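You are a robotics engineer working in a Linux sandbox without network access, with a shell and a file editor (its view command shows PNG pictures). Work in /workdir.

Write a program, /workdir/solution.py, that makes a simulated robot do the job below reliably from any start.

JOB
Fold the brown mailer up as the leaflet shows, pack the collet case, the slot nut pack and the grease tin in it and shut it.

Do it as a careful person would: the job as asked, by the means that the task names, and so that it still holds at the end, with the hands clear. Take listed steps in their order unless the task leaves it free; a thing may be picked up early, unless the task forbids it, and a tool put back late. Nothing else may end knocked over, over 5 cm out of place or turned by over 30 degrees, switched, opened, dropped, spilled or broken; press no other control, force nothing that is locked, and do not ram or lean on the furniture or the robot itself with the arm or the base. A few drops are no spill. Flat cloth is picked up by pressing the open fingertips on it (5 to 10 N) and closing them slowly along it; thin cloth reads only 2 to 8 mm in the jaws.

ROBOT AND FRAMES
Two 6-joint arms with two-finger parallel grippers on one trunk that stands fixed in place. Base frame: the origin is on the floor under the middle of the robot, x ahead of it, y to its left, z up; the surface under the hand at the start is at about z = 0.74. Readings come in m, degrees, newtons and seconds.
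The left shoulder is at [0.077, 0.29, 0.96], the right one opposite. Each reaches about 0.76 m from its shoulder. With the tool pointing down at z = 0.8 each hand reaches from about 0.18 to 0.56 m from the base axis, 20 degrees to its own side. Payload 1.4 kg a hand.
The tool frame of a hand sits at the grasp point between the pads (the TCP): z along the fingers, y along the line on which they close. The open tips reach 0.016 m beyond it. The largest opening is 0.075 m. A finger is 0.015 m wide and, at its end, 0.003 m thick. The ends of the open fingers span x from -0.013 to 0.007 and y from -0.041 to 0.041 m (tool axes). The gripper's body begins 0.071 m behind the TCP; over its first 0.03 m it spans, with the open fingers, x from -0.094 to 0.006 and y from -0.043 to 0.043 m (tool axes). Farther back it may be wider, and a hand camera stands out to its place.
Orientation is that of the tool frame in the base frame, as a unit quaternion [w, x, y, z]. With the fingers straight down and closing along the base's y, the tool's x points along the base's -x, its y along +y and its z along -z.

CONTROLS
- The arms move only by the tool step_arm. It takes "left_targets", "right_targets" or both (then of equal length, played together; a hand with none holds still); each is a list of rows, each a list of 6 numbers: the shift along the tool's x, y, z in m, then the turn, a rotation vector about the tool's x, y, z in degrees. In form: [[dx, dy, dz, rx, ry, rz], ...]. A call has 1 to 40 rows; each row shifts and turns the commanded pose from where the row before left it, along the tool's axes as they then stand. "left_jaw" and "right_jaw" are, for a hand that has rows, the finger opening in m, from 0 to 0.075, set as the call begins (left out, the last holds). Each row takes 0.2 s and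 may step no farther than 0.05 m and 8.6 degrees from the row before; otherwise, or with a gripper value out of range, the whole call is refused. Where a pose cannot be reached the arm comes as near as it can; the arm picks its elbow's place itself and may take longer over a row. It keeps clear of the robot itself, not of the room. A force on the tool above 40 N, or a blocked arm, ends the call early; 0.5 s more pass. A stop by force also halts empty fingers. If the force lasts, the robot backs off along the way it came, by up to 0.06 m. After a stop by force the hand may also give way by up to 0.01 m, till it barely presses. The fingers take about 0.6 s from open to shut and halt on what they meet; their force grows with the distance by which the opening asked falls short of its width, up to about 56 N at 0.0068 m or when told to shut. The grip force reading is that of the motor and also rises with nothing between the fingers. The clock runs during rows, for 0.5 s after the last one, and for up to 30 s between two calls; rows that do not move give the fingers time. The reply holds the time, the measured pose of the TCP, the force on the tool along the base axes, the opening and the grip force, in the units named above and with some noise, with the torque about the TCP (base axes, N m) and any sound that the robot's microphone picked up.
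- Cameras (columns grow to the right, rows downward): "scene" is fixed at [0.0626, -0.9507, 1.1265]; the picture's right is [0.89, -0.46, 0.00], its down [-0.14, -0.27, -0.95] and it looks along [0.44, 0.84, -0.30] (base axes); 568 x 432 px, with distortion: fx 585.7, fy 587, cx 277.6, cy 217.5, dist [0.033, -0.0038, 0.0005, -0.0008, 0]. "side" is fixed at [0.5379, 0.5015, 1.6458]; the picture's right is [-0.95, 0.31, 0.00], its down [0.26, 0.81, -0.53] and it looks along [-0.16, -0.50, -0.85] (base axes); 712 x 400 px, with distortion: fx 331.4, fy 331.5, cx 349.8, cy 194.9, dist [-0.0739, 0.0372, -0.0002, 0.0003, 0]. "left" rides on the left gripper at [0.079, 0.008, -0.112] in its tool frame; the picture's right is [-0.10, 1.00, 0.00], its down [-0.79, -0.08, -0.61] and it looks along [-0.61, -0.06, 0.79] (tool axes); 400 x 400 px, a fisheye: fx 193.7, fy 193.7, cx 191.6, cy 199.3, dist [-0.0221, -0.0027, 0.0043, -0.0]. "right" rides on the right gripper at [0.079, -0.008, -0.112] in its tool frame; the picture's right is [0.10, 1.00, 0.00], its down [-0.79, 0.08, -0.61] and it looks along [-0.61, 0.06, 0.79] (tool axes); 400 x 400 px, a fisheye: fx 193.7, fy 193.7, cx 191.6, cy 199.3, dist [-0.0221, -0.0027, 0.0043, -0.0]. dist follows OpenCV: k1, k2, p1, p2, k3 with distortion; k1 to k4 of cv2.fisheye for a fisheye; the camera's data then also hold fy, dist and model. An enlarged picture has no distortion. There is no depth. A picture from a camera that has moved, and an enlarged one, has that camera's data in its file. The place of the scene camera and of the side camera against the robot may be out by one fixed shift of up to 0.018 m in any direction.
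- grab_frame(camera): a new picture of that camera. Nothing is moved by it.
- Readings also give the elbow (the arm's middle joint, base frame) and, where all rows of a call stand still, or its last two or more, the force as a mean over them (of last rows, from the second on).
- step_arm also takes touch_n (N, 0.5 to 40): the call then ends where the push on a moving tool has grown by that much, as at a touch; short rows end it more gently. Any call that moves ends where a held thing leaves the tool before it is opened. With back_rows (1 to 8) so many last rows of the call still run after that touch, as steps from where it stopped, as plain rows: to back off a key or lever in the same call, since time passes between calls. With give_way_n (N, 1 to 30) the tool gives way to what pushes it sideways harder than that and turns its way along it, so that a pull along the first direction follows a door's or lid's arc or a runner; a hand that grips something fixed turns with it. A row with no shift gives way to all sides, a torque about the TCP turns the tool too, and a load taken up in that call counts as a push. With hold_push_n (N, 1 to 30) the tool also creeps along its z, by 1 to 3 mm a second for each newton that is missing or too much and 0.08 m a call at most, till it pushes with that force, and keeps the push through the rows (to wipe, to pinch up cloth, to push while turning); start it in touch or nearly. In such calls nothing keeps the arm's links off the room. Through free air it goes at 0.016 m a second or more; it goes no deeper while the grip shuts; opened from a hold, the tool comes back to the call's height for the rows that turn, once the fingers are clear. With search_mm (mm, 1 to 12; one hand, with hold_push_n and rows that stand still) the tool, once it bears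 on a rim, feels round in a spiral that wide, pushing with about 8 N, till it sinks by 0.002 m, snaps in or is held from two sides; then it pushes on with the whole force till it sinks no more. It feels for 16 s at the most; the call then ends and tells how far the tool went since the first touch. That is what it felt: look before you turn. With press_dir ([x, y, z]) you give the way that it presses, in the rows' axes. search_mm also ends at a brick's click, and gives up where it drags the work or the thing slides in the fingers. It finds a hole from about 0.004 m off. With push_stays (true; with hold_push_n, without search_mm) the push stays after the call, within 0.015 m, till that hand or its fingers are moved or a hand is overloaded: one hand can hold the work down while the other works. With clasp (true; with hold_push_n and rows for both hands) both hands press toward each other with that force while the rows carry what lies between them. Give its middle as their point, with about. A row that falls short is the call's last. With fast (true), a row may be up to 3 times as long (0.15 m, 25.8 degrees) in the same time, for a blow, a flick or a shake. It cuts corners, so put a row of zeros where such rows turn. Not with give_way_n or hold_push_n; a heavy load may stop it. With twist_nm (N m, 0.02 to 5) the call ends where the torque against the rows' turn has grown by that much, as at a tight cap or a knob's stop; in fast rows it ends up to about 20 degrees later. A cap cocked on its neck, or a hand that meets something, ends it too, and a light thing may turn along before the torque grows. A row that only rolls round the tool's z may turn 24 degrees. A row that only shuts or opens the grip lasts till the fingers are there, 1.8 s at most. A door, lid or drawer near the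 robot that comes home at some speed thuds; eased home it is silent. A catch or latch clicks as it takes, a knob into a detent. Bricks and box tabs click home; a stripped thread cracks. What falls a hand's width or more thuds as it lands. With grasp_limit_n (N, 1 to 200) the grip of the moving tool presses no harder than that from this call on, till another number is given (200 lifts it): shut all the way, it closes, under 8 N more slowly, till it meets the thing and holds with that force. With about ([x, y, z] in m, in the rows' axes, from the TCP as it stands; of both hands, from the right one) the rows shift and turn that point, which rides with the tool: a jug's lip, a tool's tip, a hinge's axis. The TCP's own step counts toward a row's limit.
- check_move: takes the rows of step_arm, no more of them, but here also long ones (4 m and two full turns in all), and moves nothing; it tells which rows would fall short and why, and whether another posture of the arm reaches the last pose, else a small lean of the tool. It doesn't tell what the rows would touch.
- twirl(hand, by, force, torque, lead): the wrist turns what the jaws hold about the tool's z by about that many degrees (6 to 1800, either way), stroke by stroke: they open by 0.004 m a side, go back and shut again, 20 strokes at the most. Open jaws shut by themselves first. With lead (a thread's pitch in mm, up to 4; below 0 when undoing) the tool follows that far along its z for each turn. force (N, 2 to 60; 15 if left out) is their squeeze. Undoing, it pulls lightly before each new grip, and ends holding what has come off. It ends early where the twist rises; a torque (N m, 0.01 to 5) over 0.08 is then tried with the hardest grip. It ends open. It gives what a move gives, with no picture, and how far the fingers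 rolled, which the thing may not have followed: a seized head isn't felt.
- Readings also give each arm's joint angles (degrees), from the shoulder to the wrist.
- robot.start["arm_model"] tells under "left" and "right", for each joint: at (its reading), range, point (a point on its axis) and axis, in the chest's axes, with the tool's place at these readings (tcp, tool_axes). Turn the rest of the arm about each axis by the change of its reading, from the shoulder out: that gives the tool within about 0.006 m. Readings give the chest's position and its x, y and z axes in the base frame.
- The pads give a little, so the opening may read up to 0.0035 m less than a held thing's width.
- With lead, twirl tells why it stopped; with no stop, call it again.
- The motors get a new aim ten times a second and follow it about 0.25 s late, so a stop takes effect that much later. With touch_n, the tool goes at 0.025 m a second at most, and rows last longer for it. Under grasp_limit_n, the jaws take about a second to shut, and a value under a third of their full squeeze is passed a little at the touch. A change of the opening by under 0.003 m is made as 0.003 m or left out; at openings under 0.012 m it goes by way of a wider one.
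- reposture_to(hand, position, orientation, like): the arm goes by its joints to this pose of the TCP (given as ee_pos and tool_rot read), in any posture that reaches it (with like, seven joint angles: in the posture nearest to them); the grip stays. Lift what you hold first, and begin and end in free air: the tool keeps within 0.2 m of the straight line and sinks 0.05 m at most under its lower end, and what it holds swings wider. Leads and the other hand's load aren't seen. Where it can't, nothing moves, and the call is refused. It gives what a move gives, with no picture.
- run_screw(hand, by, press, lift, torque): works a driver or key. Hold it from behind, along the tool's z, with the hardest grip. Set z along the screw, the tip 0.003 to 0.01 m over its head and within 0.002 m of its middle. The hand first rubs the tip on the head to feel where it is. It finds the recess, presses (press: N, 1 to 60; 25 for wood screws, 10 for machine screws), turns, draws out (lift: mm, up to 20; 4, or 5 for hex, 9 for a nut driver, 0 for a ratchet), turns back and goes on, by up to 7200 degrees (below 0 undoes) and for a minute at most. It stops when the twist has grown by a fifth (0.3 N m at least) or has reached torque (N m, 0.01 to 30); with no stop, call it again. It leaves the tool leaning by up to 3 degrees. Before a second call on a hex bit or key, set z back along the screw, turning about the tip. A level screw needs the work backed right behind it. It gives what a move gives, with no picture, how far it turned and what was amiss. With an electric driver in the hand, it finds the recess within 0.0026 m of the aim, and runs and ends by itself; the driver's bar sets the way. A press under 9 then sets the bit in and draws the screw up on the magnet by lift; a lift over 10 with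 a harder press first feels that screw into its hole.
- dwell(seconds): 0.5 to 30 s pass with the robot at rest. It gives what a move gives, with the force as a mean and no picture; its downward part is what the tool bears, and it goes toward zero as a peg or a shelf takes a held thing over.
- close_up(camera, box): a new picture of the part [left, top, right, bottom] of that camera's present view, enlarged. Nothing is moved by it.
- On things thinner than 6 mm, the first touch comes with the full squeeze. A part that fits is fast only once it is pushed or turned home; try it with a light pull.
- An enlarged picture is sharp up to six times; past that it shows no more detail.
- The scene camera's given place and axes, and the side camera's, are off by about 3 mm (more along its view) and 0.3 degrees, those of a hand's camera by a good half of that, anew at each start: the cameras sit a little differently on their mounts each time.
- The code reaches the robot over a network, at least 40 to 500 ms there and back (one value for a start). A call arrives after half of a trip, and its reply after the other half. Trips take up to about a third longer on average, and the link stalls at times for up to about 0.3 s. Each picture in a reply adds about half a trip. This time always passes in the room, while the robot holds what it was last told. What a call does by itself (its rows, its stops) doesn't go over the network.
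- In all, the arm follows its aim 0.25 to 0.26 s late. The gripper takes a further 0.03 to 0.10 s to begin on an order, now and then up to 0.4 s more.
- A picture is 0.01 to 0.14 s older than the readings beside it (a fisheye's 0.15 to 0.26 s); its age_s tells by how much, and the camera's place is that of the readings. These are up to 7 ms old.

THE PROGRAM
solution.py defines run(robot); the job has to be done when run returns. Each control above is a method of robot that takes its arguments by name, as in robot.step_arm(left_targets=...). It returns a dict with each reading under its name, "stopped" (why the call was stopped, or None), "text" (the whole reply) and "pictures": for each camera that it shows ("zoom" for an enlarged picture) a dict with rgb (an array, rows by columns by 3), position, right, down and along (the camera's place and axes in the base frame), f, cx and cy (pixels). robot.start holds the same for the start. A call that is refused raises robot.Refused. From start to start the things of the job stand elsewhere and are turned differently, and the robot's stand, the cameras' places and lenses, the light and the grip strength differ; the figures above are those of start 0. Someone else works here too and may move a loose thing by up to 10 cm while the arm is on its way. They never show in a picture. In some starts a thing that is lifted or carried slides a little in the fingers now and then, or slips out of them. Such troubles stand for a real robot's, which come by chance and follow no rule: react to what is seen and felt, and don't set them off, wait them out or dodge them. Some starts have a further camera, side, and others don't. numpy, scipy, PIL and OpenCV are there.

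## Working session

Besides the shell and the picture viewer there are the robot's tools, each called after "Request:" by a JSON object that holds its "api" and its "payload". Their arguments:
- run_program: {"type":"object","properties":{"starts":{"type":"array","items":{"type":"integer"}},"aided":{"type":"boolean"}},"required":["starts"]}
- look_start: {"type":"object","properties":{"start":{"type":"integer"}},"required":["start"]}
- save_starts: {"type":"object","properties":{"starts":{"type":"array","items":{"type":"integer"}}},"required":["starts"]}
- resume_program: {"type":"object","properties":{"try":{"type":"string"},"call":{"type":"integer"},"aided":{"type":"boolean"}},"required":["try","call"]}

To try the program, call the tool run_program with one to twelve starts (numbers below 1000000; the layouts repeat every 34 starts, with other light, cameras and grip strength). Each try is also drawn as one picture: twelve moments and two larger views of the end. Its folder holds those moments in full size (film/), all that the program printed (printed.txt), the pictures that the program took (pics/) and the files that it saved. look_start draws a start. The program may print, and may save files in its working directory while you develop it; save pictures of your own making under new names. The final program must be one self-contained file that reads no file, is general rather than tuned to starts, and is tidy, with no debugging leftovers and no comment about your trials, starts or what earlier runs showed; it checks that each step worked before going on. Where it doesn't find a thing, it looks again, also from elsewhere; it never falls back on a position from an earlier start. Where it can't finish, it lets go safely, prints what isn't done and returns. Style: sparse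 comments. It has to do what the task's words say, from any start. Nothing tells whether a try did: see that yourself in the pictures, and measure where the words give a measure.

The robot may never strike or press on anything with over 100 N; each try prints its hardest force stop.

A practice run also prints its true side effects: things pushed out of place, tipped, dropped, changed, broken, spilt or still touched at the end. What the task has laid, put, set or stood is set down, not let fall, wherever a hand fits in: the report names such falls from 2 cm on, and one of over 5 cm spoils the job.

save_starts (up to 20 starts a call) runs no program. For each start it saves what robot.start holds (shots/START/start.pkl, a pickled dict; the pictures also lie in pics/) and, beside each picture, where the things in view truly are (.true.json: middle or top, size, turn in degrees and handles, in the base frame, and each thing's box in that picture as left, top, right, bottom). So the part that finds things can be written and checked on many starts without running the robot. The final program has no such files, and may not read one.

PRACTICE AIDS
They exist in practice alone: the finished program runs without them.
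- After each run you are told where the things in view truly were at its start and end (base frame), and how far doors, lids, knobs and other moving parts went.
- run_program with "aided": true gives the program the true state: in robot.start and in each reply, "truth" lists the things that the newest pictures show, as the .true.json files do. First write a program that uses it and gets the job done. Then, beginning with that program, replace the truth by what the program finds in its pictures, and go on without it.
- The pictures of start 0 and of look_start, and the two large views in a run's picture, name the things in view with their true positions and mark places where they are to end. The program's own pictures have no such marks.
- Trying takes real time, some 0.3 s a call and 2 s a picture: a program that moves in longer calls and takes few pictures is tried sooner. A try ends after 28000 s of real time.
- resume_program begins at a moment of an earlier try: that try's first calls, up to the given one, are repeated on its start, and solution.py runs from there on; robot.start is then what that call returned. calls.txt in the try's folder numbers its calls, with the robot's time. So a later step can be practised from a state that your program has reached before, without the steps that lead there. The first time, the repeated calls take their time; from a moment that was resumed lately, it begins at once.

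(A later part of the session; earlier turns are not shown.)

```bash
cd /workdir && cat src/h_pack.py src/i_close.py dev/aid.py dev/x4.py dev/b.sh dev/p.sh dev/ed.py
```

```text
# ---------------------------------------------------------------- packing
class Packer(Folder):
    def over_berth(self, thing, height, u=None, back=0, push=0):
        R = self.axes @ Ry(thing.tilt) @ askew(180, 0, -90, DIP)
        place = self.centre + self.axes @ (thing.berth[0] if u is None else u, thing.berth[1] - back, height)
        return Pose(place, R, self.grasp(thing, place, 0, DIP).at, -push * UP)

    def stow(self, thing):
        """Fetch a thing and set it down in its berth; False if it has to be tried again."""
        held = self.pick_up(thing, (DIP,), self.arms, 45)
        if not held:
            self.park(thing, self.work_area, self.work_area)
            return False
        rig, arm, floor = self.rig, held[0], 3 + thing.size[1] / 2 * abs(sin(thing.tilt))
        self.travel({arm: self.over_berth(thing, 50, -190 * arm.side, 12)})
        if self.holds(arm, thing):
            rig.move(arm, self.over_berth(thing, 78, -160 * arm.side, 12), self.over_berth(thing, 76, back=12), speed=80)
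        if self.holds(arm, thing):
            rig.move(arm, self.over_berth(thing, 62, back=3), self.over_berth(thing, 40), speed=60)
            rig.settle(arm)
            rig.move(arm, self.over_berth(thing, floor + 10), speed=50, rest=0)
            rig.move(arm, self.over_berth(thing, floor), self.over_berth(thing, floor, push=3), speed=25)
            tell(self, 'down', arm, self.over_berth(thing, 0).at * [1, arm.side, 1]); print(where(self))
        placed = self.holds(arm, thing)
        if placed:
            rig.move(arm, self.over_berth(thing, floor), jaw=thing.size[1] + 6, rest=3)
            rig.move(arm, self.over_berth(thing, 40), self.over_berth(thing, 70, back=8), speed=60, rest=0)
            rig.move(arm, self.over_berth(thing, 90, -190 * arm.side, 20))
        else:
            self.shift(arm, UP * 50)
            self.find(thing, arm)
        return placed

    def pack(self):
        for thing in self.things:
            if not any(self.stow(thing) for _ in range(4)):
                raise Trouble(f'the {thing.name} cannot be packed')
            thing.place = None
            self.inspect()


# ---------------------------------------------------------------- shutting
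class Closer(Packer):
    def both(self, pose, *stages, **options):
        return self.rig.lines({arm: [pose(arm, *stage) for stage in stages] for arm in self.rig.arms}, **options)

    def on_lid(self, arm, lid, push=0., gap=0, draw=0., along=50, u=30):
        """Fingertips on the outside of the lid."""
        return self.on_panel(arm, 'lid', {'back': 90, 'lid': lid}, (u, 107 + along, -4 - gap), lean(165, 42, 175), CORNER, A([0, draw, push]), True)

    def on_flap(self, lid, tuck, push=0., gap=0, draw=0.):
        """The left fingertips on the outside of the tuck flap, as square to it as the wrist allows."""
        R = Rx(np.clip(lid + tuck - 90, -22, 42)) @ lean(180, np.interp(tuck, (0, 50), (36, 24)), 180)
        return self.on_panel(self.left, 'tuck', {'back': 90, 'lid': lid, 'tuck': tuck}, (-35, 246, -2.5 - gap + .5 * push), R, CORNER, A([0, draw, push]), True)

    def shim(self, arm, out=0, height=0, push=0):
        """Shut fingers laid across the top of a side wall, under the wing."""
        return self.at(arm, (-85 - out, -40, 59.5 + height), aim(Rz(15) @ Ry(22) @ ALONG, A([0, -1, 0])), TIP - UP * 9, -push * UP)

    def tuck_wings(self):
        """Each hand pinches a wing, turns it in and tips the lid, which comes to rest on the right fingers."""
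        rig, (L, R), back, start = self.rig, self.rig.arms, self.angles['back'], self.angles.get('lid', 0)

        def pose(arm, lid, wing, draw=0, out=0, aside=0, skew=54):
            way = A([cos(skew), -sin(skew), 0])
            pose = self.on_panel(arm, 'wingL', {'back': back, 'lid': lid, 'wingL': wing}, (-108, 180, -aside) - unit((1, -1, 0)) * out, aim(way, A([0, -1, 0])))
            pose.push += self.axes @ Rx(lid) @ A([0, -.9, -.6]) * draw
            return pose

        def let_go(arm):
            rig.move(arm, pose(arm, 40, 87), jaw=18, rest=3)
            rig.move(arm, pose(arm, 39, 87, 0, 30, 0, 58), pose(arm, 25, 80, 0, 45, 50, 62), speed=60)

        self.travel({arm: pose(arm, start, 0, 0, 60) for arm in rig.arms}, {arm: 36 for arm in rig.arms})
        self.both(pose, (start, 0), speed=60)
        for arm in rig.arms:
            rig.settle(arm)
        self.both(pose, (start, 0), jaws={arm: 0 for arm in rig.arms}, rest=4)
        tell(self, 'pinched', L); tell(self, 'pinched', R)
        self.both(pose, (start, 30), (3, 60), (6, 91, .6), speed=60)
        tell(self, 'over', L)
        self.both(pose, (14, 91, 1), (41, 91, 1), speed=40)
        tell(self, 'tipped', L)
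        rig.wait(4)
        rig.lines({R: [pose(R, 41, 90, 2)], L: [pose(L, 40, 88)]}, speed=40)
        let_go(L)
        rig.swing({L: self.at(L, (-150, -10, 190), lean(172, 40, 180), CORNER)}, {L: 0})
        rig.move(L, self.on_flap(38, 0, 0, 22), self.on_flap(38, 0), speed=60, rest=0)
        rig.lines({R: [pose(R, 41, 88)], L: [self.on_flap(41, 2, 1.8)]}, speed=25)
        let_go(R)
        tell(self, 'off', L, CORNER)
        rig.swing({R: self.shim(R, 70, 40)}, {R: 0})
        rig.move(R, self.shim(R, 30, 4), speed=60)
        rig.settle(R)
        rig.move(R, self.shim(R, 0, 3), self.shim(R), self.shim(R, 0, 0, 6), speed=30)
        tell(self, 'shim', R, TIP - UP * 9)

    def tuck_flap(self):
        """Bend the flap against the shim, then hold it bent while the other hand presses the lid down."""
        rig, (L, R) = self.rig, self.rig.arms

        def through(*steps):
            for step in steps:
                rig.move(L, self.on_flap(*step), speed=35)
                tell(self, f'{step} {np.round((self.on_flap(*step).place - self.centre) @ self.axes)}', L, CORNER)

        through((51, 2, 3), (51, 12, 6.2, 0, .8), (51, 25, 6.5, 0, .8), (51, 40, 6.5, 0, .5), (51, 70, 6.2), (51, 82, 5.7, 0, .6))
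        rig.move(R, self.shim(R), self.shim(R, 5, 3), self.shim(R, 50, 10), speed=40)
        tell(self, 'unshim', L, CORNER)
        rig.swing({R: self.at(R, (-150, 40, 125), lean(165, 42, 175), CORNER)})
        rig.move(R, self.on_lid(R, 50, 0, 20), self.on_lid(R, 50), speed=60)
        for lid, tuck, press in ((52, 86, 3), (53, 100, 5), (55, 111, 6), (62, 111, 6.5), (68, 108, 6.5), (72, 105, 6.5)):
            rig.lines({L: [self.on_flap(lid, tuck, 5.5)], R: [self.on_lid(R, lid, press, 0, 1)]}, speed=30)
            tell(self, f'{lid} {tuck}', L, CORNER)
        rig.move(L, self.on_flap(72, 103), self.on_flap(66, 100, 0, 25), self.on_flap(60, 90, 0, 60), speed=40)
        tell(self, 'off', R, CORNER)
        for step in ((80, 8), (90, 12), (90, 20)):
            rig.move(R, self.on_lid(R, *step), speed=30)
            tell(self, f'{step}', R, CORNER)
        rig.wait(8)
        rig.move(R, self.on_lid(R, 90), self.on_lid(R, 90, 0, 50), speed=30)
        tell(self, 'off')

    def shut(self):
        self.tuck_wings()
        self.tuck_flap()
        self.inspect({'lid': (90, 8), 'tuck': (90, 20), 'wingL': (90, 0), 'wingR': (90, 0)})


# ---------------------------------------------------------------- practice aids
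import pickle, json, time
np.set_printoptions(precision=1, suppress=True, linewidth=200)
SHORT = {'front wall': 'front', 'back wall': 'back', 'lid': 'lid', 'tuck flap': 'tuck'}
for _w, _e in (('left', 'L'), ('right', 'R')):
    SHORT.update({f'{_w} front ear': 'front ear' + _e, f'{_w} back ear': 'back ear' + _e, f'{_w} lid wing': 'wing' + _e,
                  f'{_w} outer wall': 'outer' + _e, f'{_w} wall top': 'top' + _e, f'{_w} inner wall': 'inner' + _e})
def true_state(reading):
    th = {t['name']: t for t in reading.get('truth', [])}; m = th.get('brown mailer')
    ang = {SHORT[n[13:]]: t['now'] for n, t in th.items() if 'now' in t and n[13:] in SHORT}
    if m is None: return None, None, ang, th
    c = A(m['centre']) * 1000 - TABLE; yaw = m['yaw']; fr = panel_frames(ang); num = 0
    for n, t in th.items():
        k = SHORT.get(n[13:])
        if k and 'pivot' in t and k[:3] in ('out', 'top') and (k[0] == 'o' or 'outer' + k[-1] in ang):
            R, s = fr[k]; l = R @ [*PANELS[k][1], 0] + s; d = A(t['pivot']) * 1000 - TABLE - c
            num += complex(d[0], d[1]) * complex(l[0], l[1]).conjugate()
    if abs(num) > 1e4: yaw = yaw + np.clip(wrap(np.degrees(np.angle(num)) - yaw), -.5, .5)
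    B = Rz(yaw); loc = lambda n, k: (A(th['brown mailer ' + n][k]) * 1000 - TABLE - A([c[0], c[1], 0])) @ B
    for w, sg in (('back', 1), ('front', -1)):
        for e in ('left', 'right'):
            if w not in ang and f'brown mailer {e} {w} ear' in th:
                a = A(th[f'brown mailer {e} {w} ear']['axis']) @ B * (1 if e == 'left' else -1); ang[w] = np.degrees(np.arctan2(a[2] * sg, a[1]))
    for e in ('left', 'right'):
        if f'brown mailer {e} lid wing' in th:
            a = A(th[f'brown mailer {e} lid wing']['axis']) @ B * (1 if e == 'left' else -1); tot = np.degrees(np.arctan2(a[2], a[1]))
            if 'back' in ang and 'lid' not in ang: ang['lid'] = wrap(tot - ang['back'])
            if 'lid' in ang and 'back' not in ang: ang['back'] = wrap(tot - ang['lid'])
    return c, yaw, dict(sorted(ang.items(), key=lambda i: NAMES.index(i[0]))), th
def tell(job, tag='', arm=None, at=TIP, last={}):
    c, yaw, ang, th = true_state(job.rig.reading); s = ''
    if arm is not None: s = f' at {job.local(arm, A(at, float)).round().astype(int)} F {(-arm.force @ job.axes * [arm.side, 1, 1]).round().astype(int)} w{arm.width:.1f}'
    print(f'[{job.rig.n}] {tag}{s} |', '' if c is None else f'{c[0]:.0f},{c[1]:.0f} y{yaw:.1f} t{th["brown mailer"]["tilt"]}',
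          ' '.join(f"{k.replace('front ear', 'fe').replace('back ear', 'be')}={v:.0f}" for k, v in ang.items() if abs(v - last.get(k, 0)) > 1.2)); last.update({k: v for k, v in ang.items() if abs(v - last.get(k, 0)) > 1.2})
def see(job):
    c, yaw, ang, th = true_state(job.rig.reading)
    if c is not None: job.centre, job.axes = A([c[0], c[1], 0]), Rz(yaw)
    job.angles.update(ang)
    for t in job.things:
        if t.name in th: t.place, t.yaw = (A(th[t.name]['centre']) * 1000 - TABLE) * [1, 1, 0], th[t.name]['yaw']
def where(job):
    c, yaw, ang, th = true_state(job.rig.reading); c, B = (job.centre, job.axes) if c is None else (c * [1, 1, 0], Rz(yaw))
    return {t.name[:4]: ((((A(th[t.name]['centre']) * 1000 - TABLE) - c) @ B).round().astype(int).tolist(), th[t.name]['tilt']) for t in job.things if t.name in th}
_call = Rig.call
def _counted(self, control, **k):
    r = _call(self, control, **k); self.n += 1
    if r.get('stopped'): print(f'  [{self.n}] stopped:', r['stopped'][:110])
    odd = [l for l in r.get('text', '').split('\n') if l.strip() and not l.startswith(('t:', 'left_', 'right_', 'chest', 'left joints allow', 'right joints allow', 'truth', 'stops so far'))]
    if odd and control not in ('close_up', 'grab_frame') and not r.get('stopped'): print(f'  [{self.n}] text:', ' / '.join(odd).replace('out of reach, approached as far as the arm can', 'short')[:200])
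    snd = [l for l in r.get('text', '').split('\n') if re.search('click|sound|thud|hear', l)]
    if snd and r.get('stopped'): print(f'  [{self.n}] SOUND', snd[0][:100])
    self.bad += bool(r.get('stopped') or 'out of reach' in r.get('text', ''))
    if self.bad > 6: raise SystemExit
    return r
Rig.call = _counted; Rig.n = 0; Rig.bad = 0
def snap(job, cam='scene', P=(0, 30, 50), half=170, name=None):
    c = job.cams.get(cam) or job.cams['scene']; cam = cam if cam in job.cams else 'scene'
    d = (job.centre + job.axes @ A(P, float) + TABLE) / 1000 - c['position']; z = d @ c['along']
    x = d @ c['right'] / z * c['f'] + c['cx']; y = d @ c['down'] / z * c['f'] + c['cy']; r = half / 1000 / z * c['f']; H, W = c['rgb'].shape[:2]
    im = job.rig.call('close_up', camera=cam, box=[int(max(0, x - r)), int(max(0, y - r * .75)), int(min(W, x + r)), int(min(H, y + r * .75))])['pictures']['zoom']['rgb']
    job.snaps.append(cv2.putText(cv2.resize(im, (480, 360), interpolation=cv2.INTER_AREA), f'{job.rig.n} {name or ""}', (4, 16), 0, .55, (255, 255, 0), 1))
    S = job.snaps + [job.snaps[0] * 0] * (-len(job.snaps) % 3)
    cv2.imwrite('snaps.png', np.vstack([np.hstack(S[i:i + 3]) for i in range(0, len(S), 3)])[..., ::-1])
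def save(job, tag):
    d = dict(arms=[a.__dict__ for a in job.arms], things=[t.__dict__ for t in job.things], bench=job.bench.__dict__, n=job.rig.n, cams=job.cams,
             rest={k: v for k, v in job.__dict__.items() if k in ('state', 'work_area', 'gauge', 'packed')})
    pickle.dump(d, open(f'state_{tag}.pkl', 'wb')); print(f'== saved {tag} at call {job.rig.n} t={job.rig.reading["t"]:.0f}')
def begin(robot, run=None, tag=None):
    st = robot.start
    if run: robot.start = pickle.load(open('/workdir/shots/9/start.pkl', 'rb'))
    job = Closer(robot); job.snaps = []; job.gauge = np.zeros(3); job.cams = {k: v for k, v in st.get('pictures', {}).items() if k in ('scene', 'side')}
    if run:
        d = pickle.load(open(f'/workdir/runs/{run}/state_{tag}.pkl', 'rb')); job.rig.n = d['n']; job.cams = d['cams']; job.rig.reading = robot.start = st
        for o, v in zip([*job.arms, *job.things], d['arms'] + d['things']): o.__dict__.update(v)
        job.bench = Bench.__new__(Bench); job.bench.__dict__.update(d['bench']); job.__dict__.update(d['rest']); job.locate(job.state)
        if 'left_ee_pos' in st:
            for a in job.arms: a.read(st)
    return job
def compare(job, tag='seen'):
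    c, yaw, ang, th = true_state(job.rig.reading)
    if c is None: return print(f'[{job.rig.n}] {tag}', job.state[:3], {k: round(v) for k, v in job.angles.items() if abs(v) > 3})
    e = job.state[:3] - (*c[:2], yaw); e[2] = wrap(e[2])
    print(f'[{job.rig.n}] {tag} {job.state[:3]} err {e}', ' '.join(f"{k.replace('front ear', 'fe').replace('back ear', 'be')}={v:.0f}/{job.angles[k]:.0f}" for k, v in ang.items() if abs(v - job.angles[k]) > 3))
def spy(cls, name, after):
    f = getattr(cls, name)
    def g(self, *a, **k):
        r = f(self, *a, **k); after(self, r, *a); return r
    setattr(cls, name, g)
def _found(job, r, t, arm=None):
    th = true_state(job.rig.reading)[3]
    if arm and t.name in th: print(f'[{job.rig.n}] {t.name[:6]} {t.place[:2]} err {t.place[:2] - A(th[t.name]["centre"][:2]) * 1000} {0 if t.round else wrap(2 * (t.yaw - th[t.name]["yaw"])) / 2:.0f}')
spy(Job, 'inspect', lambda job, r, *a: compare(job)); spy(Mover, 'find', _found)
spy(Mover, 'drag', lambda job, r, c, d, p: tell(job, f'drag {c[0][:, :2].round().astype(int).tolist()} {d} {p[0]} -> {p[-1]}'))
def zoom(job, arm, P, half, size=720):
    c = job.rig.call('grab_frame', camera=arm.name)['pictures'][arm.name]
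    d = (job.centre + job.axes @ A(P, float) + TABLE) / 1000 - c['position']; x, y, z = d @ c['right'], d @ c['down'], d @ c['along']
    r = np.hypot(x, y); th = np.arctan2(r, z); u, v = c['cx'] + c['f'] * th * x / r, c['cy'] + c['f'] * th * y / r; h = half / 1000 / np.linalg.norm(d) * c['f']
    im = job.rig.call('close_up', camera=arm.name, box=[int(max(0, u - h)), int(max(0, v - h)), int(min(400, u + h)), int(min(400, v + h))])['pictures']['zoom']
    job.zooms = getattr(job, 'zooms', []) + [cv2.resize(im['rgb'], (size, size))]; cv2.imwrite('zooms.png', np.hstack(job.zooms)[..., ::-1]); return im
STAGES = dict(s='survey', a='arrange', f='fold_front', b='fold_back', e='fold_ears', w='fold_sides', p='pack', z='shut')
def play(robot, stages='safbewpz', run=None, tag=None, fresh=True):
    import traceback
    job = begin(robot, run, tag)
    try:
        if run and fresh:
            for a in job.arms: a.reset(); a.adrift = True
            job.inspect()
        for k in stages:
            getattr(job, STAGES[k])()
            if k == 's': compare(job); [job.find(t) for t in job.things]
            save(job, k)
    except Exception as e:
        print('FAILED', repr(e), [(f.name, f.lineno) for f in traceback.extract_tb(e.__traceback__)][1:]); tell(job)
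    except SystemExit: print('too many stops')
    sys.stdout.flush(); open('log.txt', 'w').write(''.join(LOG)); _print(''.join(LOG[-3:])[-400:])
    return job
import sys, builtins, io
LOG = []; _print = builtins.print
def print(*a, **k):
    b = io.StringIO(); _print(*a, **k, file=b); LOG.append(b.getvalue()); open('log.txt', 'a').write(b.getvalue())
def run(robot): play(robot)
#!/bin/bash
cd /workdir; cat src/*.py dev/aid.py "$@" > solution.py; python3 -m py_compile solution.py && echo ok
#!/bin/bash
# p.sh RUN_GLOB [from] [to]
cd /workdir; for d in runs/$1*; do echo "## $d"; sed -n "${2:-1},${3:-400}p" $d/log.txt | cut -c1-${W:-150}; done
def sub(p,*pairs):
    p='/workdir/src/'+p if '/' not in p else p; s=open(p).read()
    for a,b in pairs:
        assert a in s,(p,a); s=s.replace(a,b)
    open(p,'w').write(s)
def cut(p,a,b,new):
    p='/workdir/src/'+p if '/' not in p else p; s=open(p).read(); i=s.index(a); j=s.index(b,i) if b else len(s); open(p,'w').write(s[:i]+new+s[j:])
```

```bash
cd /workdir && dev/p.sh 074_start1 1 200
```

```text
## runs/074_start1
[37] seen [340.6 -17.5 -65.8] err [-6.4  2.5  0.3] 
== saved s at call 37 t=77
[43] drag [[-140, 76], [140, 76]] [3, 3] [340.6 -17.5 -65.8] -> [372.  30. -90.] | 380,27 y-91.4 t0 beR=1
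[46] seen [373.4  30.7 -91.2] err [-6.6  3.7  0.2] 
== saved a at call 46 t=100
[53] prised 42 r47 at [-125  -75   32] F [3 1 0] w75.0 | 380,27 y-91.4 t0 feL=42
[54] let go at [-146  -73   35] F [-1  0  1] w75.0 | 380,27 y-91.4 t0 feL=17
[62] shut at [-106  -80   12] F [2 0 0] w2.1 | 380,27 y-91.4 t0 feL=35
[63] over at [-111  -36   12] F [ 3  6 -3] w2.3 | 385,26 y-93.7 t0 front=140 feL=-4 feR=-10
[68] out at [-142  -53   82] F [0 0 1] w30.2 | 384,26 y-93.3 t0 front=83 feL=3 feR=-1
[71] seen [377.8  28.8 -93. ] err [-6.2  2.8  0.3] 
== saved f at call 71 t=171
[78] prised 33 r40 at [-116  165   22] F [6 0 0] w75.0 | 384,26 y-93.3 t0 wingL=31 wingR=1
[79] let go at [-138  168   21] F [-1 -2  0] w74.7 | 384,26 y-93.3 t0 wingL=11
[87] shut at [-102  161   13] F [ 2 -1  0] w2.1 | 384,26 y-93.2 t0 wingL=33
[92] up at [-105   60  105] F [ 2 -3 -1] w2.1 | 384,25 y-93.6 t2 back=82 lid=5 wingL=6 beR=-1 outerR=2
[93] free at [-105   59  105] F [ 2 -2 -2] w2.1 | 384,24 y-93.3 t2 
[94] over at [-99 -40  64] F [ 2  2 -8] w2.1 | 369,15 y-90.5 t0 back=137 lid=7 beL=-3 wingL=-6 outerR=-0
[98] out at [-163   50  132] F [0 1 1] w30.2 | 382,19 y-92.4 t0 back=80 lid=1 beL=-1 wingL=-1
[101] seen [376.5  22.2 -92.2] err [-5.5  3.2  0.2] 
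== saved b at call 101 t=255
[107] drag [[-204, 0], [204, 0]] (3, 3) [376.5  22.2 -92.2] -> [348.  30. -92.] | 350,29 y-92.2 t0 back=75 wingL=0
[110] seen [344.2  31.5 -91.9] err [-5.8  2.5  0.1] 
[117] behind at [-143   78   12] F [0 0 0] w0.0 | 350,29 y-92.2 t0 
[118] (0, 0.5) at [-137   73   11] F [ 2 -1  0] w0.0 | 350,29 y-92.2 t0 beL=1
[119] (30, 1) at [-133   52   17] F [ 2 -1  0] w0.0 | 350,29 y-92.0 t0 beL=25
[120] (60, 1.5) at [-111   27   18] F [1 0 0] w0.0 | 350,29 y-92.0 t0 back=77 beL=66
[121] (90, 1.5) at [-93  14  15] F [ 1  0 -1] w0.0 | 350,29 y-92.0 t0 beL=93
[122] (115, 1.5) at [-78  22  17] F [ 1  0 -1] w0.0 | 350,29 y-92.0 t0 beL=114
[123] (142, 1.5) at [-65  31  17] F [ 1  0 -2] w0.0 | 350,29 y-92.0 t0 back=74 beL=137
[125] out at [-138  -14   91] F [0 0 1] w0.0 | 350,29 y-92.0 t0 beL=82
[128] behind at [-132  -76   19] F [ 0 -1 -1] w0.0 | 350,29 y-92.2 t0 
[129] (0, 0.5) at [-127  -57   22] F [ 1  1 -1] w0.0 | 350,29 y-92.2 t0 feL=17
[130] (30, 1) at [-122  -43   22] F [1 1 0] w0.0 | 350,29 y-92.2 t0 front=88 feL=33
[131] (60, 1.5) at [-109  -26   19] F [ 2  1 -1] w0.0 | 350,29 y-92.2 t0 feL=67
[132] (90, 1.5) at [-93 -16  17] F [ 1  1 -1] w0.0 | 350,29 y-92.2 t0 front=82 feL=94
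[133] (115, 1.5) at [-77 -22  16] F [ 0  0 -2] w0.0 | 350,29 y-92.2 t0 front=80 feL=117
[134] (142, 1.5) at [-63 -33  16] F [ 1 -2  0] w0.0 | 350,29 y-92.2 t0 front=76 feL=142
[136] out at [-136   19   92] F [-1  1  0] w0.0 | 350,29 y-92.0 t0 feL=85
[140] seen [343.8  31.6 -91.9] err [-6.2  2.6  0. ] feL=85/80 beL=82/77
[147] behind at [-143   76   14] F [ 0  1 -1] w0.0 | 350,29 y-92.2 t0 
[148] (0, 0.5) at [-138   75   14] F [ 2 -1  0] w0.0 | 350,29 y-92.2 t0 
[149] (30, 1) at [-136   56   19] F [3 0 0] w0.0 | 350,29 y-92.3 t0 back=75 beR=19
[150] (60, 1.5) at [-110   29   21] F [ 1  0 -2] w0.0 | 350,29 y-92.3 t0 beR=66
[151] (90, 1.5) at [-94  19  18] F [1 0 0] w0.0 | 350,29 y-92.3 t0 beR=92
[152] (115, 1.5) at [-78  22  20] F [ 2  1 -1] w0.0 | 350,29 y-92.3 t0 beR=113
[153] (142, 1.5) at [-63  33  22] F [ 1  1 -1] w0.0 | 350,29 y-92.3 t0 back=72 beR=138
[155] out at [-136  -15   93] F [ 0 -1  2] w0.0 | 350,29 y-92.3 t0 beR=82
[158] behind at [-133  -75   19] F [ 0  0 -1] w0.0 | 350,29 y-92.2 t0 
[159] (0, 0.5) at [-128  -60   21] F [ 1  2 -1] w0.0 | 350,29 y-92.2 t0 front=82 feR=9
[160] (30, 1) at [-125  -44   22] F [2 1 0] w0.0 | 350,29 y-92.2 t0 front=89 feR=27
[161] (60, 1.5) at [-111  -25   20] F [1 2 1] w0.0 | 350,29 y-92.2 t0 feR=62
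[162] (90, 1.5) at [-94 -19  18] F [ 2  0 -1] w0.0 | 350,29 y-92.0 t0 front=83 feR=91
[163] (115, 1.5) at [-77 -22  17] F [2 0 0] w0.0 | 350,29 y-92.2 t0 front=80 feR=118
[164] (142, 1.5) at [-64 -33  16] F [ 1 -1 -2] w0.0 | 350,29 y-92.2 t0 front=78 feR=143
[166] out at [-134   16   92] F [1 0 1] w0.0 | 350,29 y-92.3 t0 feR=85
[170] seen [344.   32.2 -92. ] err [-6.   3.2 -0. ] feL=84/80 beL=82/77
[172] erect at [-100   17  117] F [ 1 -1  0] w74.7 | 350,28 y-90.0 t0 front=84 back=89 wingL=3
[173] erect at [-157   65  112] F [0 0 0] w74.7 | 350,28 y-89.9 t0 front=83 back=80
[177] seen [344.5  30.7 -89.6] err [-5.5  2.7  0.1] beL=82/77 innerL=-0/3
== saved e at call 177 t=463
[186] prised 54 r52 at [-181   -2   42] F [ 7  1 -2] w52.4 | 350,28 y-89.6 t0 topR=32 innerR=20
[187] let go at [-201    1   49] F [-1 -1  1] w52.0 | 350,28 y-89.6 t0 topR=10 innerR=4
[191] under at [-190   -2    4] F [1 0 0] w32.0 | 350,28 y-89.6 t0 
[193] (45, 10, 6, 48, 22, 0, 1) at [-152   -1   75] F [1 0 2] w0.0 | 350,28 y-89.6 t0 outerR=43 topR=17 innerR=9
[194] (70, 16, 8, 33, 32, 12, 1) at [-112   -1   92] F [1 0 1] w12.0 | 350,28 y-89.6 t0 beR=83 outerR=66 topR=23 innerR=12
[195] (90, 20, 10, 20, 36, 26, 1.5) at [-74  -2  91] F [ 1  0 -1] w25.9 | 350,28 y-89.6 t0 back=79 feR=90 beR=90 outerR=90
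[196] (90, 38, 17, 12, 38, 44, 3, 28) at [-57  -2  83] F [ 1  0 -1] w43.9 | 350,28 y-89.6 t0 topR=39 innerR=20
[199] hooked at [-101   19  116] F [ 0 -1  1] w75.0 | 350,28 y-89.5 t0 back=89 wingL=5
[200] (90, 66, 17, 8, 38, 44, 3.5, 26, 1.2) at [-51  -3  66] F [ 1  0 -2] w43.8 | 350,28 y-89.5 t0 topR=62
[201] (90, 88, 58, 0, 36, 44, 3, 42, 1) at [-62  -3  21] F [-1  0 -2] w43.9 | 350,28 y-89.5 t0 topR=83 innerR=64
[202] near at [-82  -2  19] F [ 2  1 -2] w34.1 | 349,23 y-88.8 t0 topR=85 innerR=62
[203] shut at [-87  -2  23] F [-1  0  1] w8.7 | 350,32 y-89.5 t0 topR=70 innerR=111
[204] eased 7.1 at [-88  -2  23] F [-1  0  1] w9.2 | 350,30 y-89.4 t0 
  [205] text: right hand short: row 9 (row 9: the arm would meet the robot's body; short by 0.006 m and 1.0 degrees)
  [206] text: right hand short: row 9 (row 9: the arm would meet the robot's body; short by 0.011 m and 2.0 degrees)
[206] slid 7.7 at [-89  -6  19] F [ 0  1 -9] w9.4 | 348,29 y-89.4 t0 wingL=3 topR=74 innerR=106
[207] open at [-92  -5  11] F [ 0  0 -1] w17.3 | 350,29 y-89.4 t0 
[208] up at [-94  -5  69] F [0 1 1] w17.3 | 349,27 y-88.8 t0 
[212] press (60, 0) at [-92  -2  59] F [ 0  2 -2] w0.0 | 349,27 y-88.8 t0 innerR=105
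  [213] text: heard: click, click
[213] press (58, 5) at [-92  -3  57] F [ 1  2 -9] w0.0 | 349,27 y-88.8 t0 front=86 topR=81 innerR=98
  [214] text: right hand short: row 2 (row 2: the arm would meet the robot's body; short by 0.007 m and 1.0 degrees)
[214] press (58, 12) at [-92  -5  57] F [ 0  2 -9] w0.0 | 349,27 y-88.8 t0 front=88
  [215] text: right hand short: row 9 (row 9: the arm would meet the robot's body; short by 0.004 m and 1.0 degrees)
[215] press (57, 20) at [-91  -4  57] F [  0   0 -11] w0.0 | 349,27 y-88.8 t0 
  [220] text: right hand short: row 10 (row 10: the arm would meet the robot's body; short by 0.004 m and 1.0 degrees)
[220] out at [-94  -4  13] F [ 0  0 -8] w8.6 | 349,23 y-89.4 t0 innerR=100
[222] seen [343.5  24.7 -88.9] err [-5.5  1.7  0.4] feL=84/79
[226] prised 57 r50 at [-178    0   42] F [3 0 0] w52.1 | 349,22 y-89.5 t0 outerL=5 topL=33 innerL=18
[227] let go at [-200   -2   50] F [0 0 0] w52.0 | 350,22 y-89.5 t0 outerL=-0 topL=12 innerL=5
[232] under at [-190   -2    4] F [1 0 1] w32.0 | 350,22 y-89.5 t0 
[234] (45, 10, 6, 48, 22, 0, 1) at [-154   -3   74] F [ 1 -2  1] w0.0 | 350,22 y-89.7 t0 outerL=42 topL=18 innerL=8
[235] (70, 16, 8, 33, 32, 12, 1) at [-114   -2   92] F [2 0 1] w12.0 | 350,22 y-89.7 t0 feL=87 beL=87 outerL=66 topL=23 innerL=12
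[236] (90, 20, 10, 20, 36, 26, 1.5) at [-76  -3  89] F [1 2 0] w25.9 | 350,22 y-89.7 t0 feL=90 beL=90 outerL=90
[237] (90, 38, 17, 12, 38, 44, 3, 28) at [-62  -3  78] F [ 1  2 -3] w43.9 | 350,22 y-89.7 t0 topL=43 innerL=17
[238] (90, 66, 17, 8, 38, 44, 3.5, 26, 1.2) at [-56  -4  63] F [ 1  0 -2] w43.9 | 350,22 y-89.7 t0 topL=67
[239] (90, 88, 58, 0, 36, 44, 3, 42, 1) at [-64  -4  19] F [ 0  2 -1] w43.9 | 350,22 y-89.7 t0 outerL=89 topL=98 innerL=50
[240] near at [-80  -1  18] F [ 2  2 -3] w34.1 | 350,22 y-89.7 t0 
[241] shut at [-91  -1  21] F [-1 -1  2] w8.5 | 350,22 y-89.5 t0 outerL=90 topL=73 innerL=108
[242] eased 2.2 at [-91  -1  21] F [0 0 0] w9.5 | 350,22 y-89.5 t0 topL=78 innerL=102
  [243] text: left hand short: row 8 (row 8: the arm would meet the robot's body; short by 0.011 m and 2.0 degrees) / heard: click, click
  [244] text: left hand short: row 8 (row 8: the arm would meet the robot's body; short by 0.014 m and 2.0 degrees)
too many stops
```

```bash
cd /workdir && dev/p.sh 074_start8 1 100; dev/p.sh 074_start23 1 60
```

```text
## runs/074_start8
[33] seen [322.7 162.4 170.7] err [ 4.7 -2.6 -0.6] 
== saved s at call 33 t=65
[37] collet [485.5  18. ] err [ 3.5 -4. ] 0
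  [44] stopped: stopped in row 5 (right hand): the held thing left the tool; the commanded pose is now the measured one
[47] collet [481.   5.] err [ 4. -3.] 0
[51] collet [480.5   4. ] err [ 3.5 -4. ] 0
[62] collet [ 239.5 -267. ] err [2.5 0. ] -1
[65] seen [323.6 162.9 170.7] err [ 5.6 -2.1 -0.6] 
[71] drag [[-50, -107], [-40, 257]] [3, 26] [323.6 162.9 170.7] -> [343.1 113.2 226.6] | 332,114 y-135.8 t0 
[74] seen [ 337.2  111.5 -136.2] err [ 5.2 -2.5 -0.3] 
[81] drag [[-140, 76], [140, 76]] [3, 3] [ 337.2  111.5 -136.2] -> [377.  54. -90.] | 376,56 y-89.2 t0 
[85] seen [380.2  53.8 -89.6] err [ 4.2 -2.2 -0.5] 
== saved a at call 85 t=162
[92] prised 37 r48 at [-128  -77   29] F [ 4  1 -1] w74.9 | 376,56 y-89.2 t0 feL=36
[93] let go at [-149  -75   29] F [-1 -2  2] w74.9 | 376,56 y-89.2 t0 feL=13
  [100] stopped: stopped in row 6 (left hand): the force on the tool passed its limit at 40 N (the readings are from after the 
[101] shut at [-108  -79   14] F [ 0  0 -1] w2.2 | 376,55 y-88.7 t0 feL=34
[102] over at [-109  -50   28] F [ 3  6 -7] w2.6 | 383,56 y-80.5 t10 front=133 back=9 feL=6 outerL=-4 topL=1 innerL=1 feR=-2 beR=1 outerR=1 topR=1
[107] out at [-143  -57   80] F [-1  0  0] w30.1 | 380,58 y-82.9 t0 front=80 back=-0 feL=10 outerL=1 outerR=0
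[111] seen [384.8  54.3 -83.3] err [ 4.8 -3.7 -0.5] 
== saved f at call 111 t=228
[118] prised 99 r23 at [-78 161  23] F [1 1 0] w74.6 | 370,39 y-90.0 t0 wingR=1
[119] let go at [-82 166  54] F [ 0  0 -1] w74.6 | 370,39 y-90.0 t0 
  [126] stopped: stopped in row 6 (left hand): the force on the tool passed its limit at 40 N (the readings are from after the 
[127] shut at [-110  163   15] F [0 0 0] w0.0 | 370,39 y-90.0 t0 
[132] up at [-106   47   92] F [0 0 0] w0.0 | 370,39 y-90.0 t0 
[133] free at [-106   47   92] F [0 0 0] w0.0 | 370,39 y-90.0 t0 
[134] over at [-110  -43   42] F [ 0 -2 -1] w0.0 | 370,39 y-90.0 t0 
[138] out at [-161   50  133] F [0 0 1] w30.1 | 370,39 y-90.0 t0 
[142] seen [375.3  35.6 -90.6] err [ 5.3 -3.4 -0.6] 
== saved b at call 142 t=306
[148] drag [[-204, 0], [204, 0]] (3, 3) [375.3  35.6 -90.6] -> [348.  54. -92.] | 373,20 y-89.3 t0 
[151] seen [376.7  17.6 -89.7] err [ 3.7 -2.4 -0.4] 
[157] drag [[-204, 0], [204, 0]] (3, 3) [376.7  17.6 -89.7] -> [348.  54. -92.] | 376,0 y-88.1 t0 topL=-0 innerL=0
[160] seen [379.4  -2.6 -88.4] err [ 3.4 -2.6 -0.4] 
[166] drag [[-204, 0], [204, 0]] (3, 3) [379.4  -2.6 -88.4] -> [348.  54. -92.] | 379,-20 y-87.0 t0 
[169] seen [382.2 -22.7 -87.5] err [ 3.2 -2.7 -0.5] 
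[174] behind at [-145   77   12] F [0 1 0] w0.0 | 379,-20 y-86.9 t0 
[175] (0, 0.5) at [-135   69   10] F [ 0 -1  0] w0.0 | 379,-20 y-86.9 t0 
[176] (30, 1) at [-128   45   14] F [ 1 -1  1] w0.0 | 379,-20 y-86.9 t0 
[177] (60, 1.5) at [-109   22   18] F [ 0 -1 -1] w0.0 | 379,-20 y-87.0 t0 
[178] (90, 1.5) at [-93  15  19] F [-1  0 -1] w0.0 | 379,-20 y-87.0 t0 
[179] (115, 1.5) at [-75  22  21] F [ 0  0 -1] w0.0 | 379,-20 y-87.0 t0 
[180] (142, 1.5) at [-62  37  24] F [ 2  1 -1] w0.0 | 379,-20 y-86.9 t0 
[182] out at [-137  -18   89] F [-1  0  2] w0.0 | 379,-20 y-87.0 t0 
[185] behind at [-130  -74   20] F [0 1 0] w0.0 | 379,-20 y-87.0 t0 
[186] (0, 0.5) at [-124  -57   23] F [-1  1 -1] w0.0 | 379,-20 y-87.0 t0 feL=19
[187] (30, 1) at [-120  -40   26] F [ 0  1 -1] w0.0 | 387,-22 y-89.2 t0 front=81 feL=27
[188] (60, 1.5) at [-109  -26   21] F [ 1  3 -1] w0.0 | 387,-23 y-89.3 t0 front=87 feL=51
[189] (90, 1.5) at [-93 -22  16] F [2 2 0] w0.0 | 388,-36 y-90.0 t0 feL=60
[190] (115, 1.5) at [-83 -26  12] F [ 3  0 -1] w0.0 | 387,-36 y-90.0 t0 front=82 feL=81
[191] (142, 1.5) at [-66 -37  11] F [ 0 -2  1] w0.0 | 370,-43 y-85.0 t0 front=79 feL=100
[193] out at [-137   18   91] F [-1  0  1] w0.0 | 369,-43 y-85.2 t0 feL=58
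[197] seen [372.8 -46.8 -85.5] err [ 3.8 -3.8 -0.5] feL=58/82
[203] behind at [-128  169  130] F [  4   9 -12] w0.0 | 369,-43 y-85.2 t0 
[204] (0, 0.5) at [-114  161  126] F [  4   9 -12] w0.0 | 369,-43 y-85.2 t0 
[205] (30, 1) at [-88 105  82] F [ 0 -1 -1] w0.0 | 369,-43 y-85.1 t0 
[206] (60, 1.5) at [-65  67  63] F [ 1  0 -1] w0.0 | 369,-43 y-85.1 t0 
[207] (90, 1.5) at [-50  58  65] F [ 0  0 -1] w0.0 | 369,-43 y-85.1 t0 
[208] (115, 1.5) at [-38  60  64] F [1 1 1] w0.0 | 369,-43 y-85.1 t0 
[209] (142, 1.5) at [-26  76  72] F [1 2 0] w0.0 | 369,-43 y-85.1 t0 
[211] out at [-113   23  121] F [-1 -1  0] w0.0 | 370,-43 y-85.0 t0 
[214] behind at [-93 -22  45] F [ 1 -1  0] w0.0 | 370,-44 y-85.0 t0 
[215] (0, 0.5) at [-87  -8  49] F [ 0  2 -1] w0.0 | 370,-44 y-85.0 t0 
[216] (30, 1) at [-84  12  59] F [0 2 0] w0.0 | 370,-44 y-85.0 t0 
[217] (60, 1.5) at [-69  28  62] F [0 0 0] w0.0 | 370,-44 y-85.1 t0 
[218] (90, 1.5) at [-51  31  60] F [0 1 0] w0.0 | 370,-44 y-85.1 t0 
[219] (115, 1.5) at [-38  22  60] F [1 0 1] w0.0 | 370,-44 y-85.1 t0 
[220] (142, 1.5) at [-23   8  61] F [ 0 -1  0] w0.0 | 370,-44 y-85.1 t0 
[222] out at [-115   51  126] F [-1 -1  0] w0.0 | 370,-44 y-85.1 t0 
[226] seen [372.9 -47.2 -85.4] err [ 2.9 -3.2 -0.4] back=0/3 feL=58/83 beL=1/4
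[228] erect at [-97  15 113] F [ 0 -1  1] w74.9 | 370,-44 y-85.1 t0 
[229] erect at [-156   62  112] F [-1  0  0] w74.9 | 370,-44 y-85.1 t0 
[232] seen [373.2 -47.5 -85.5] err [ 3.2 -3.5 -0.4] feL=58/82
== saved e at call 232 t=516
[239] prised 112 r77 at [-121   41   71] F [0 0 0] w51.8 | 370,-44 y-85.1 t0 
[240] let go at [-110   38   99] F [ 0 -1  1] w51.8 | 370,-44 y-85.1 t0 
[244] under at [-166   59   70] F [  9  25 -20] w30.1 | 370,-44 y-85.1 t0 
[246] (45, 10, 6, 48, 22, 0, 1) at [-123   34  107] F [0 0 0] w0.0 | 370,-44 y-85.1 t0 
[247] (70, 16, 8, 33, 32, 12, 1) at [-89  31 132] F [ 0 -1  1] w12.2 | 370,-44 y-85.0 t0 
[248] (90, 20, 10, 20, 36, 26, 1.5) at [-51  27 138] F [0 0 0] w25.9 | 370,-44 y-85.0 t0 
[249] (90, 38, 17, 12, 38, 44, 3, 28) at [-39  22 117] F [1 1 0] w44.2 | 370,-44 y-85.0 t0 
[252] hooked at [-99  16 113] F [ 1 -1  0] w74.9 | 370,-44 y-85.0 t0 
[253] (90, 66, 17, 8, 38, 44, 3.5, 26, 1.2) at [-31  25 101] F [0 1 0] w44.2 | 370,-44 y-85.0 t0 
[254] (90, 88, 58, 0, 36, 44, 3, 42, 1) at [-32  34  60] F [ 1  1 -1] w44.2 | 370,-44 y-85.0 t0 
[255] near at [-42  42  64] F [1 1 0] w33.9 | 370,-44 y-85.0 t0 
[256] shut at [-52  40  64] F [-1  0  1] w1.9 | 370,-44 y-85.0 t0 
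[257] eased 0.1 at [-52  40  64] F [-1  0  1] w1.9 | 370,-44 y-85.0 t0 
[258] slid 0.0 at [-63   8  17] F [0 0 0] w1.9 | 370,-44 y-85.0 t0 
[259] open at [-31  36  50] F [0 0 1] w17.0 | 370,-44 y-85.0 t0 
[260] up at [ -8  30 127] F [0 0 1] w17.0 | 370,-44 y-85.0 t0 
[262] press (60, 0) at [ -5  30 111] F [ 0  0 -1] w0.0 | 370,-44 y-85.0 t0 
[263] press (58, 5) at [-7 24 95] F [-1  0 -1] w0.0 | 370,-44 y-85.0 t0 
[264] press (58, 12) at [-19   2  67] F [-1 -1  0] w0.0 | 370,-44 y-85.0 t0 
[265] press (57, 20) at [-33 -26  37] F [1 1 0] w0.0 | 370,-44 y-85.0 t0 
FAILED Trouble('the tabs of a side wall do not go into their slots') [('fold_sides', 1397), ('roll_side', 1355), ('lock_side', 1330)]
[268]  | 370,-44 y-85.0 t0 
## runs/074_start23
[41] seen [555.4  50.9 112.7] err [-6.6  6.9  0.8] 
== saved s at call 41 t=74
[44] collet [ 426.5 -182. ] err [-3.5  5. ] 1
[56] collet [ 359.5 -390. ] err [-0.5  5. ] 1
[59] seen [557.2  50.9 112.8] err [-4.8  6.9  0.7] 
[65] drag [[128, -96], [-104, 197]] [26, 14] [557.2  50.9 112.8] -> [454.   75.6 178.3] | 516,16 y124.2 t0 
FAILED Trouble('the mailer does not look as it should') [('arrange', 1123), ('g', 1622), ('inspect', 858)]
[71]  | 516,16 y124.1 t0 
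```

```bash
cd /workdir && ls -la --time-style=full-iso runs/074_start8 runs/074_start1 runs/074_start23 | cut -c30-130 | head -70; sed -n 196,208p runs/074_start8/calls.txt | cut -c1-260; cat dev/x3.py
```

```text
4096 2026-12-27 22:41:23.372410572 +0000 .
4096 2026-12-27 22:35:03.316396681 +0000 ..
5013 1970-01-01 00:00:00.000000000 +0000 calls.txt
4096 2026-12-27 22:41:23.348410571 +0000 film
1402 1970-01-01 00:00:00.000000000 +0000 film.png
8667 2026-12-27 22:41:02.318255710 +0000 log.txt
4096 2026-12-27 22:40:18.991222603 +0000 pics
 270 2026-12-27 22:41:02.318255710 +0000 printed.txt
6764 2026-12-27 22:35:03.319720048 +0000 solution.py
5529 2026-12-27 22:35:54.906179783 +0000 state_a.pkl
5529 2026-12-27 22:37:33.501713156 +0000 state_b.pkl
5529 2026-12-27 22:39:19.124406031 +0000 state_e.pkl
5529 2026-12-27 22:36:39.218580382 +0000 state_f.pkl
7038 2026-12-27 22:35:41.378696670 +0000 state_s.pkl



4096 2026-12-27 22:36:22.740399584 +0000 .
4096 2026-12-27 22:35:03.316396681 +0000 ..
1408 1970-01-01 00:00:00.000000000 +0000 calls.txt
4096 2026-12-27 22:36:22.732399584 +0000 film
7619 1970-01-01 00:00:00.000000000 +0000 film.png
 464 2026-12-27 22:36:14.808780117 +0000 log.txt
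4096 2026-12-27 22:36:14.550714052 +0000 pics
 242 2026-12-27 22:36:14.808780117 +0000 printed.txt
6764 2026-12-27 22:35:02.995677017 +0000 solution.py
7038 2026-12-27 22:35:42.791211165 +0000 state_s.pkl



4096 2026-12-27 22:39:58.504407470 +0000 .
4096 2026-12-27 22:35:03.316396681 +0000 ..
5535 1970-01-01 00:00:00.000000000 +0000 calls.txt
4096 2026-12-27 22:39:58.484407469 +0000 film
2452 1970-01-01 00:00:00.000000000 +0000 film.png
7090 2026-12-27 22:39:48.717703637 +0000 log.txt
4096 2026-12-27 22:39:10.827936525 +0000 pics
 237 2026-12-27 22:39:48.717703637 +0000 printed.txt
6764 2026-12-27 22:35:02.296595349 +0000 solution.py
5529 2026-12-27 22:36:24.920721334 +0000 state_a.pkl
5529 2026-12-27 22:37:35.572132223 +0000 state_b.pkl
5529 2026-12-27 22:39:10.960536077 +0000 state_e.pkl
5529 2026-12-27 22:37:08.523905335 +0000 state_f.pkl
7038 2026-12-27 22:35:35.138566251 +0000 state_s.pkl
196 426.1 s grab_frame
197 426.4 s grab_frame
198 431.1 s step_arm
199 432.6 s step_arm
200 436.1 s step_arm
201 438.9 s step_arm
202 440.2 s step_arm
203 442.7 s step_arm
204 443.8 s step_arm
205 445.2 s step_arm
206 446.7 s step_arm
207 448.0 s step_arm
208 449.3 s step_arm
def run(robot):
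    job = begin(robot); rig = job.rig
    job.survey(); compare(job); b = job.bench
    print(len(job.views), f'near {b.near:.0f} wall {b.wall:.0f} left {b.left:.0f}', b.corner, rotvec(b.axes)[2].round())
    for a in job.arms: print(a.fix[:6], a.fix[6:9], a.fix[9:12], a.fix[12:15] + a.mount[0], a.fix[15:], a.lag[1], a.lag[-1])
    pickle.dump([dict(v.__dict__, arm=v.arm.name, lens=v.lens) for v in []], open('v.pkl', 'wb'))
    for t in job.things: job.find(t)
    save(job, 's'); job.arrange(); save(job, 'a')
    for arm in job.arms:
        out = []
        for o in ((180, 0, -90), (180, 40, -90), (180, 40, 180), (-90, 35, -90), (-90, 35, 180), (0, 15, -90)):
            R = lean(*o); low = A([(x, y, 16) for x in (6, -5) for y in (3, -3)]); at = low[(low @ R[2]).argmin()]
            P = lambda z, f=0: job.at(arm, (-60, 0, z), R, at, -f * UP)
            job.travel({arm: P(40)}, {arm: 0}); rig.move(arm, P(12), rest=0); rig.move(arm, P(3), P(3, 4), speed=25, rest=2)
            out.append(job.local(arm, at)[2] - 3); rig.move(arm, P(40))
        print(arm.name, 'touch', A(out)); job.travel({arm: job.rest(arm)})
```

```bash
cd /workdir && ls runs/074_start8/film runs/074_start8/pics | head -60; cat dev/mont.py
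```

```text
runs/074_start8/film:
00_0s.png
01_28s.png
02_52s.png
03_82s.png
04_108s.png
05_142s.png
06_190s.png
07_242s.png
08_301s.png
09_385s.png
10_488s.png
11_600s.png

runs/074_start8/pics:
000_left.json
000_left.png
000_right.json
000_right.png
000_scene.json
000_scene.png
000_side.json
000_side.png
003_left.json
003_left.png
006_left.json
006_left.png
009_left.json
009_left.png
011_left.json
011_left.png
014_left.json
014_left.png
016_left.json
016_left.png
019_left.json
019_left.png
023_right.json
023_right.png
025_right.json
025_right.png
028_right.json
028_right.png
030_right.json
030_right.png
033_right.json
033_right.png
035_right.json
035_right.png
038_right.json
038_right.png
041_right.json
041_right.png
047_right.json
047_right.png
060_right.json
060_right.png
065_right.json
065_right.png
079_right.json
import sys,glob
from PIL import Image, ImageDraw
# mont.py cols width files...
cols=int(sys.argv[1]); w=int(sys.argv[2]); fs=sys.argv[3:]
ims=[Image.open(f).convert('RGB') for f in fs]
ims=[i.resize((w,int(i.height*w/i.width)),Image.LANCZOS) for i in ims]
rows=[ims[i:i+cols] for i in range(0,len(ims),cols)]
W=Image.new('RGB',(cols*w,sum(max(i.height for i in r) for r in rows))); y=0; k=0
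for r in rows:
    for j,i in enumerate(r):
        ImageDraw.Draw(i).text((3,3),fs[k].split('/')[-1][:-4],fill=(255,255,0)); k+=1; W.paste(i,(j*w,y))
    y+=max(i.height for i in r)
W.save('/workdir/tmp/a.png'); print(W.size)
```

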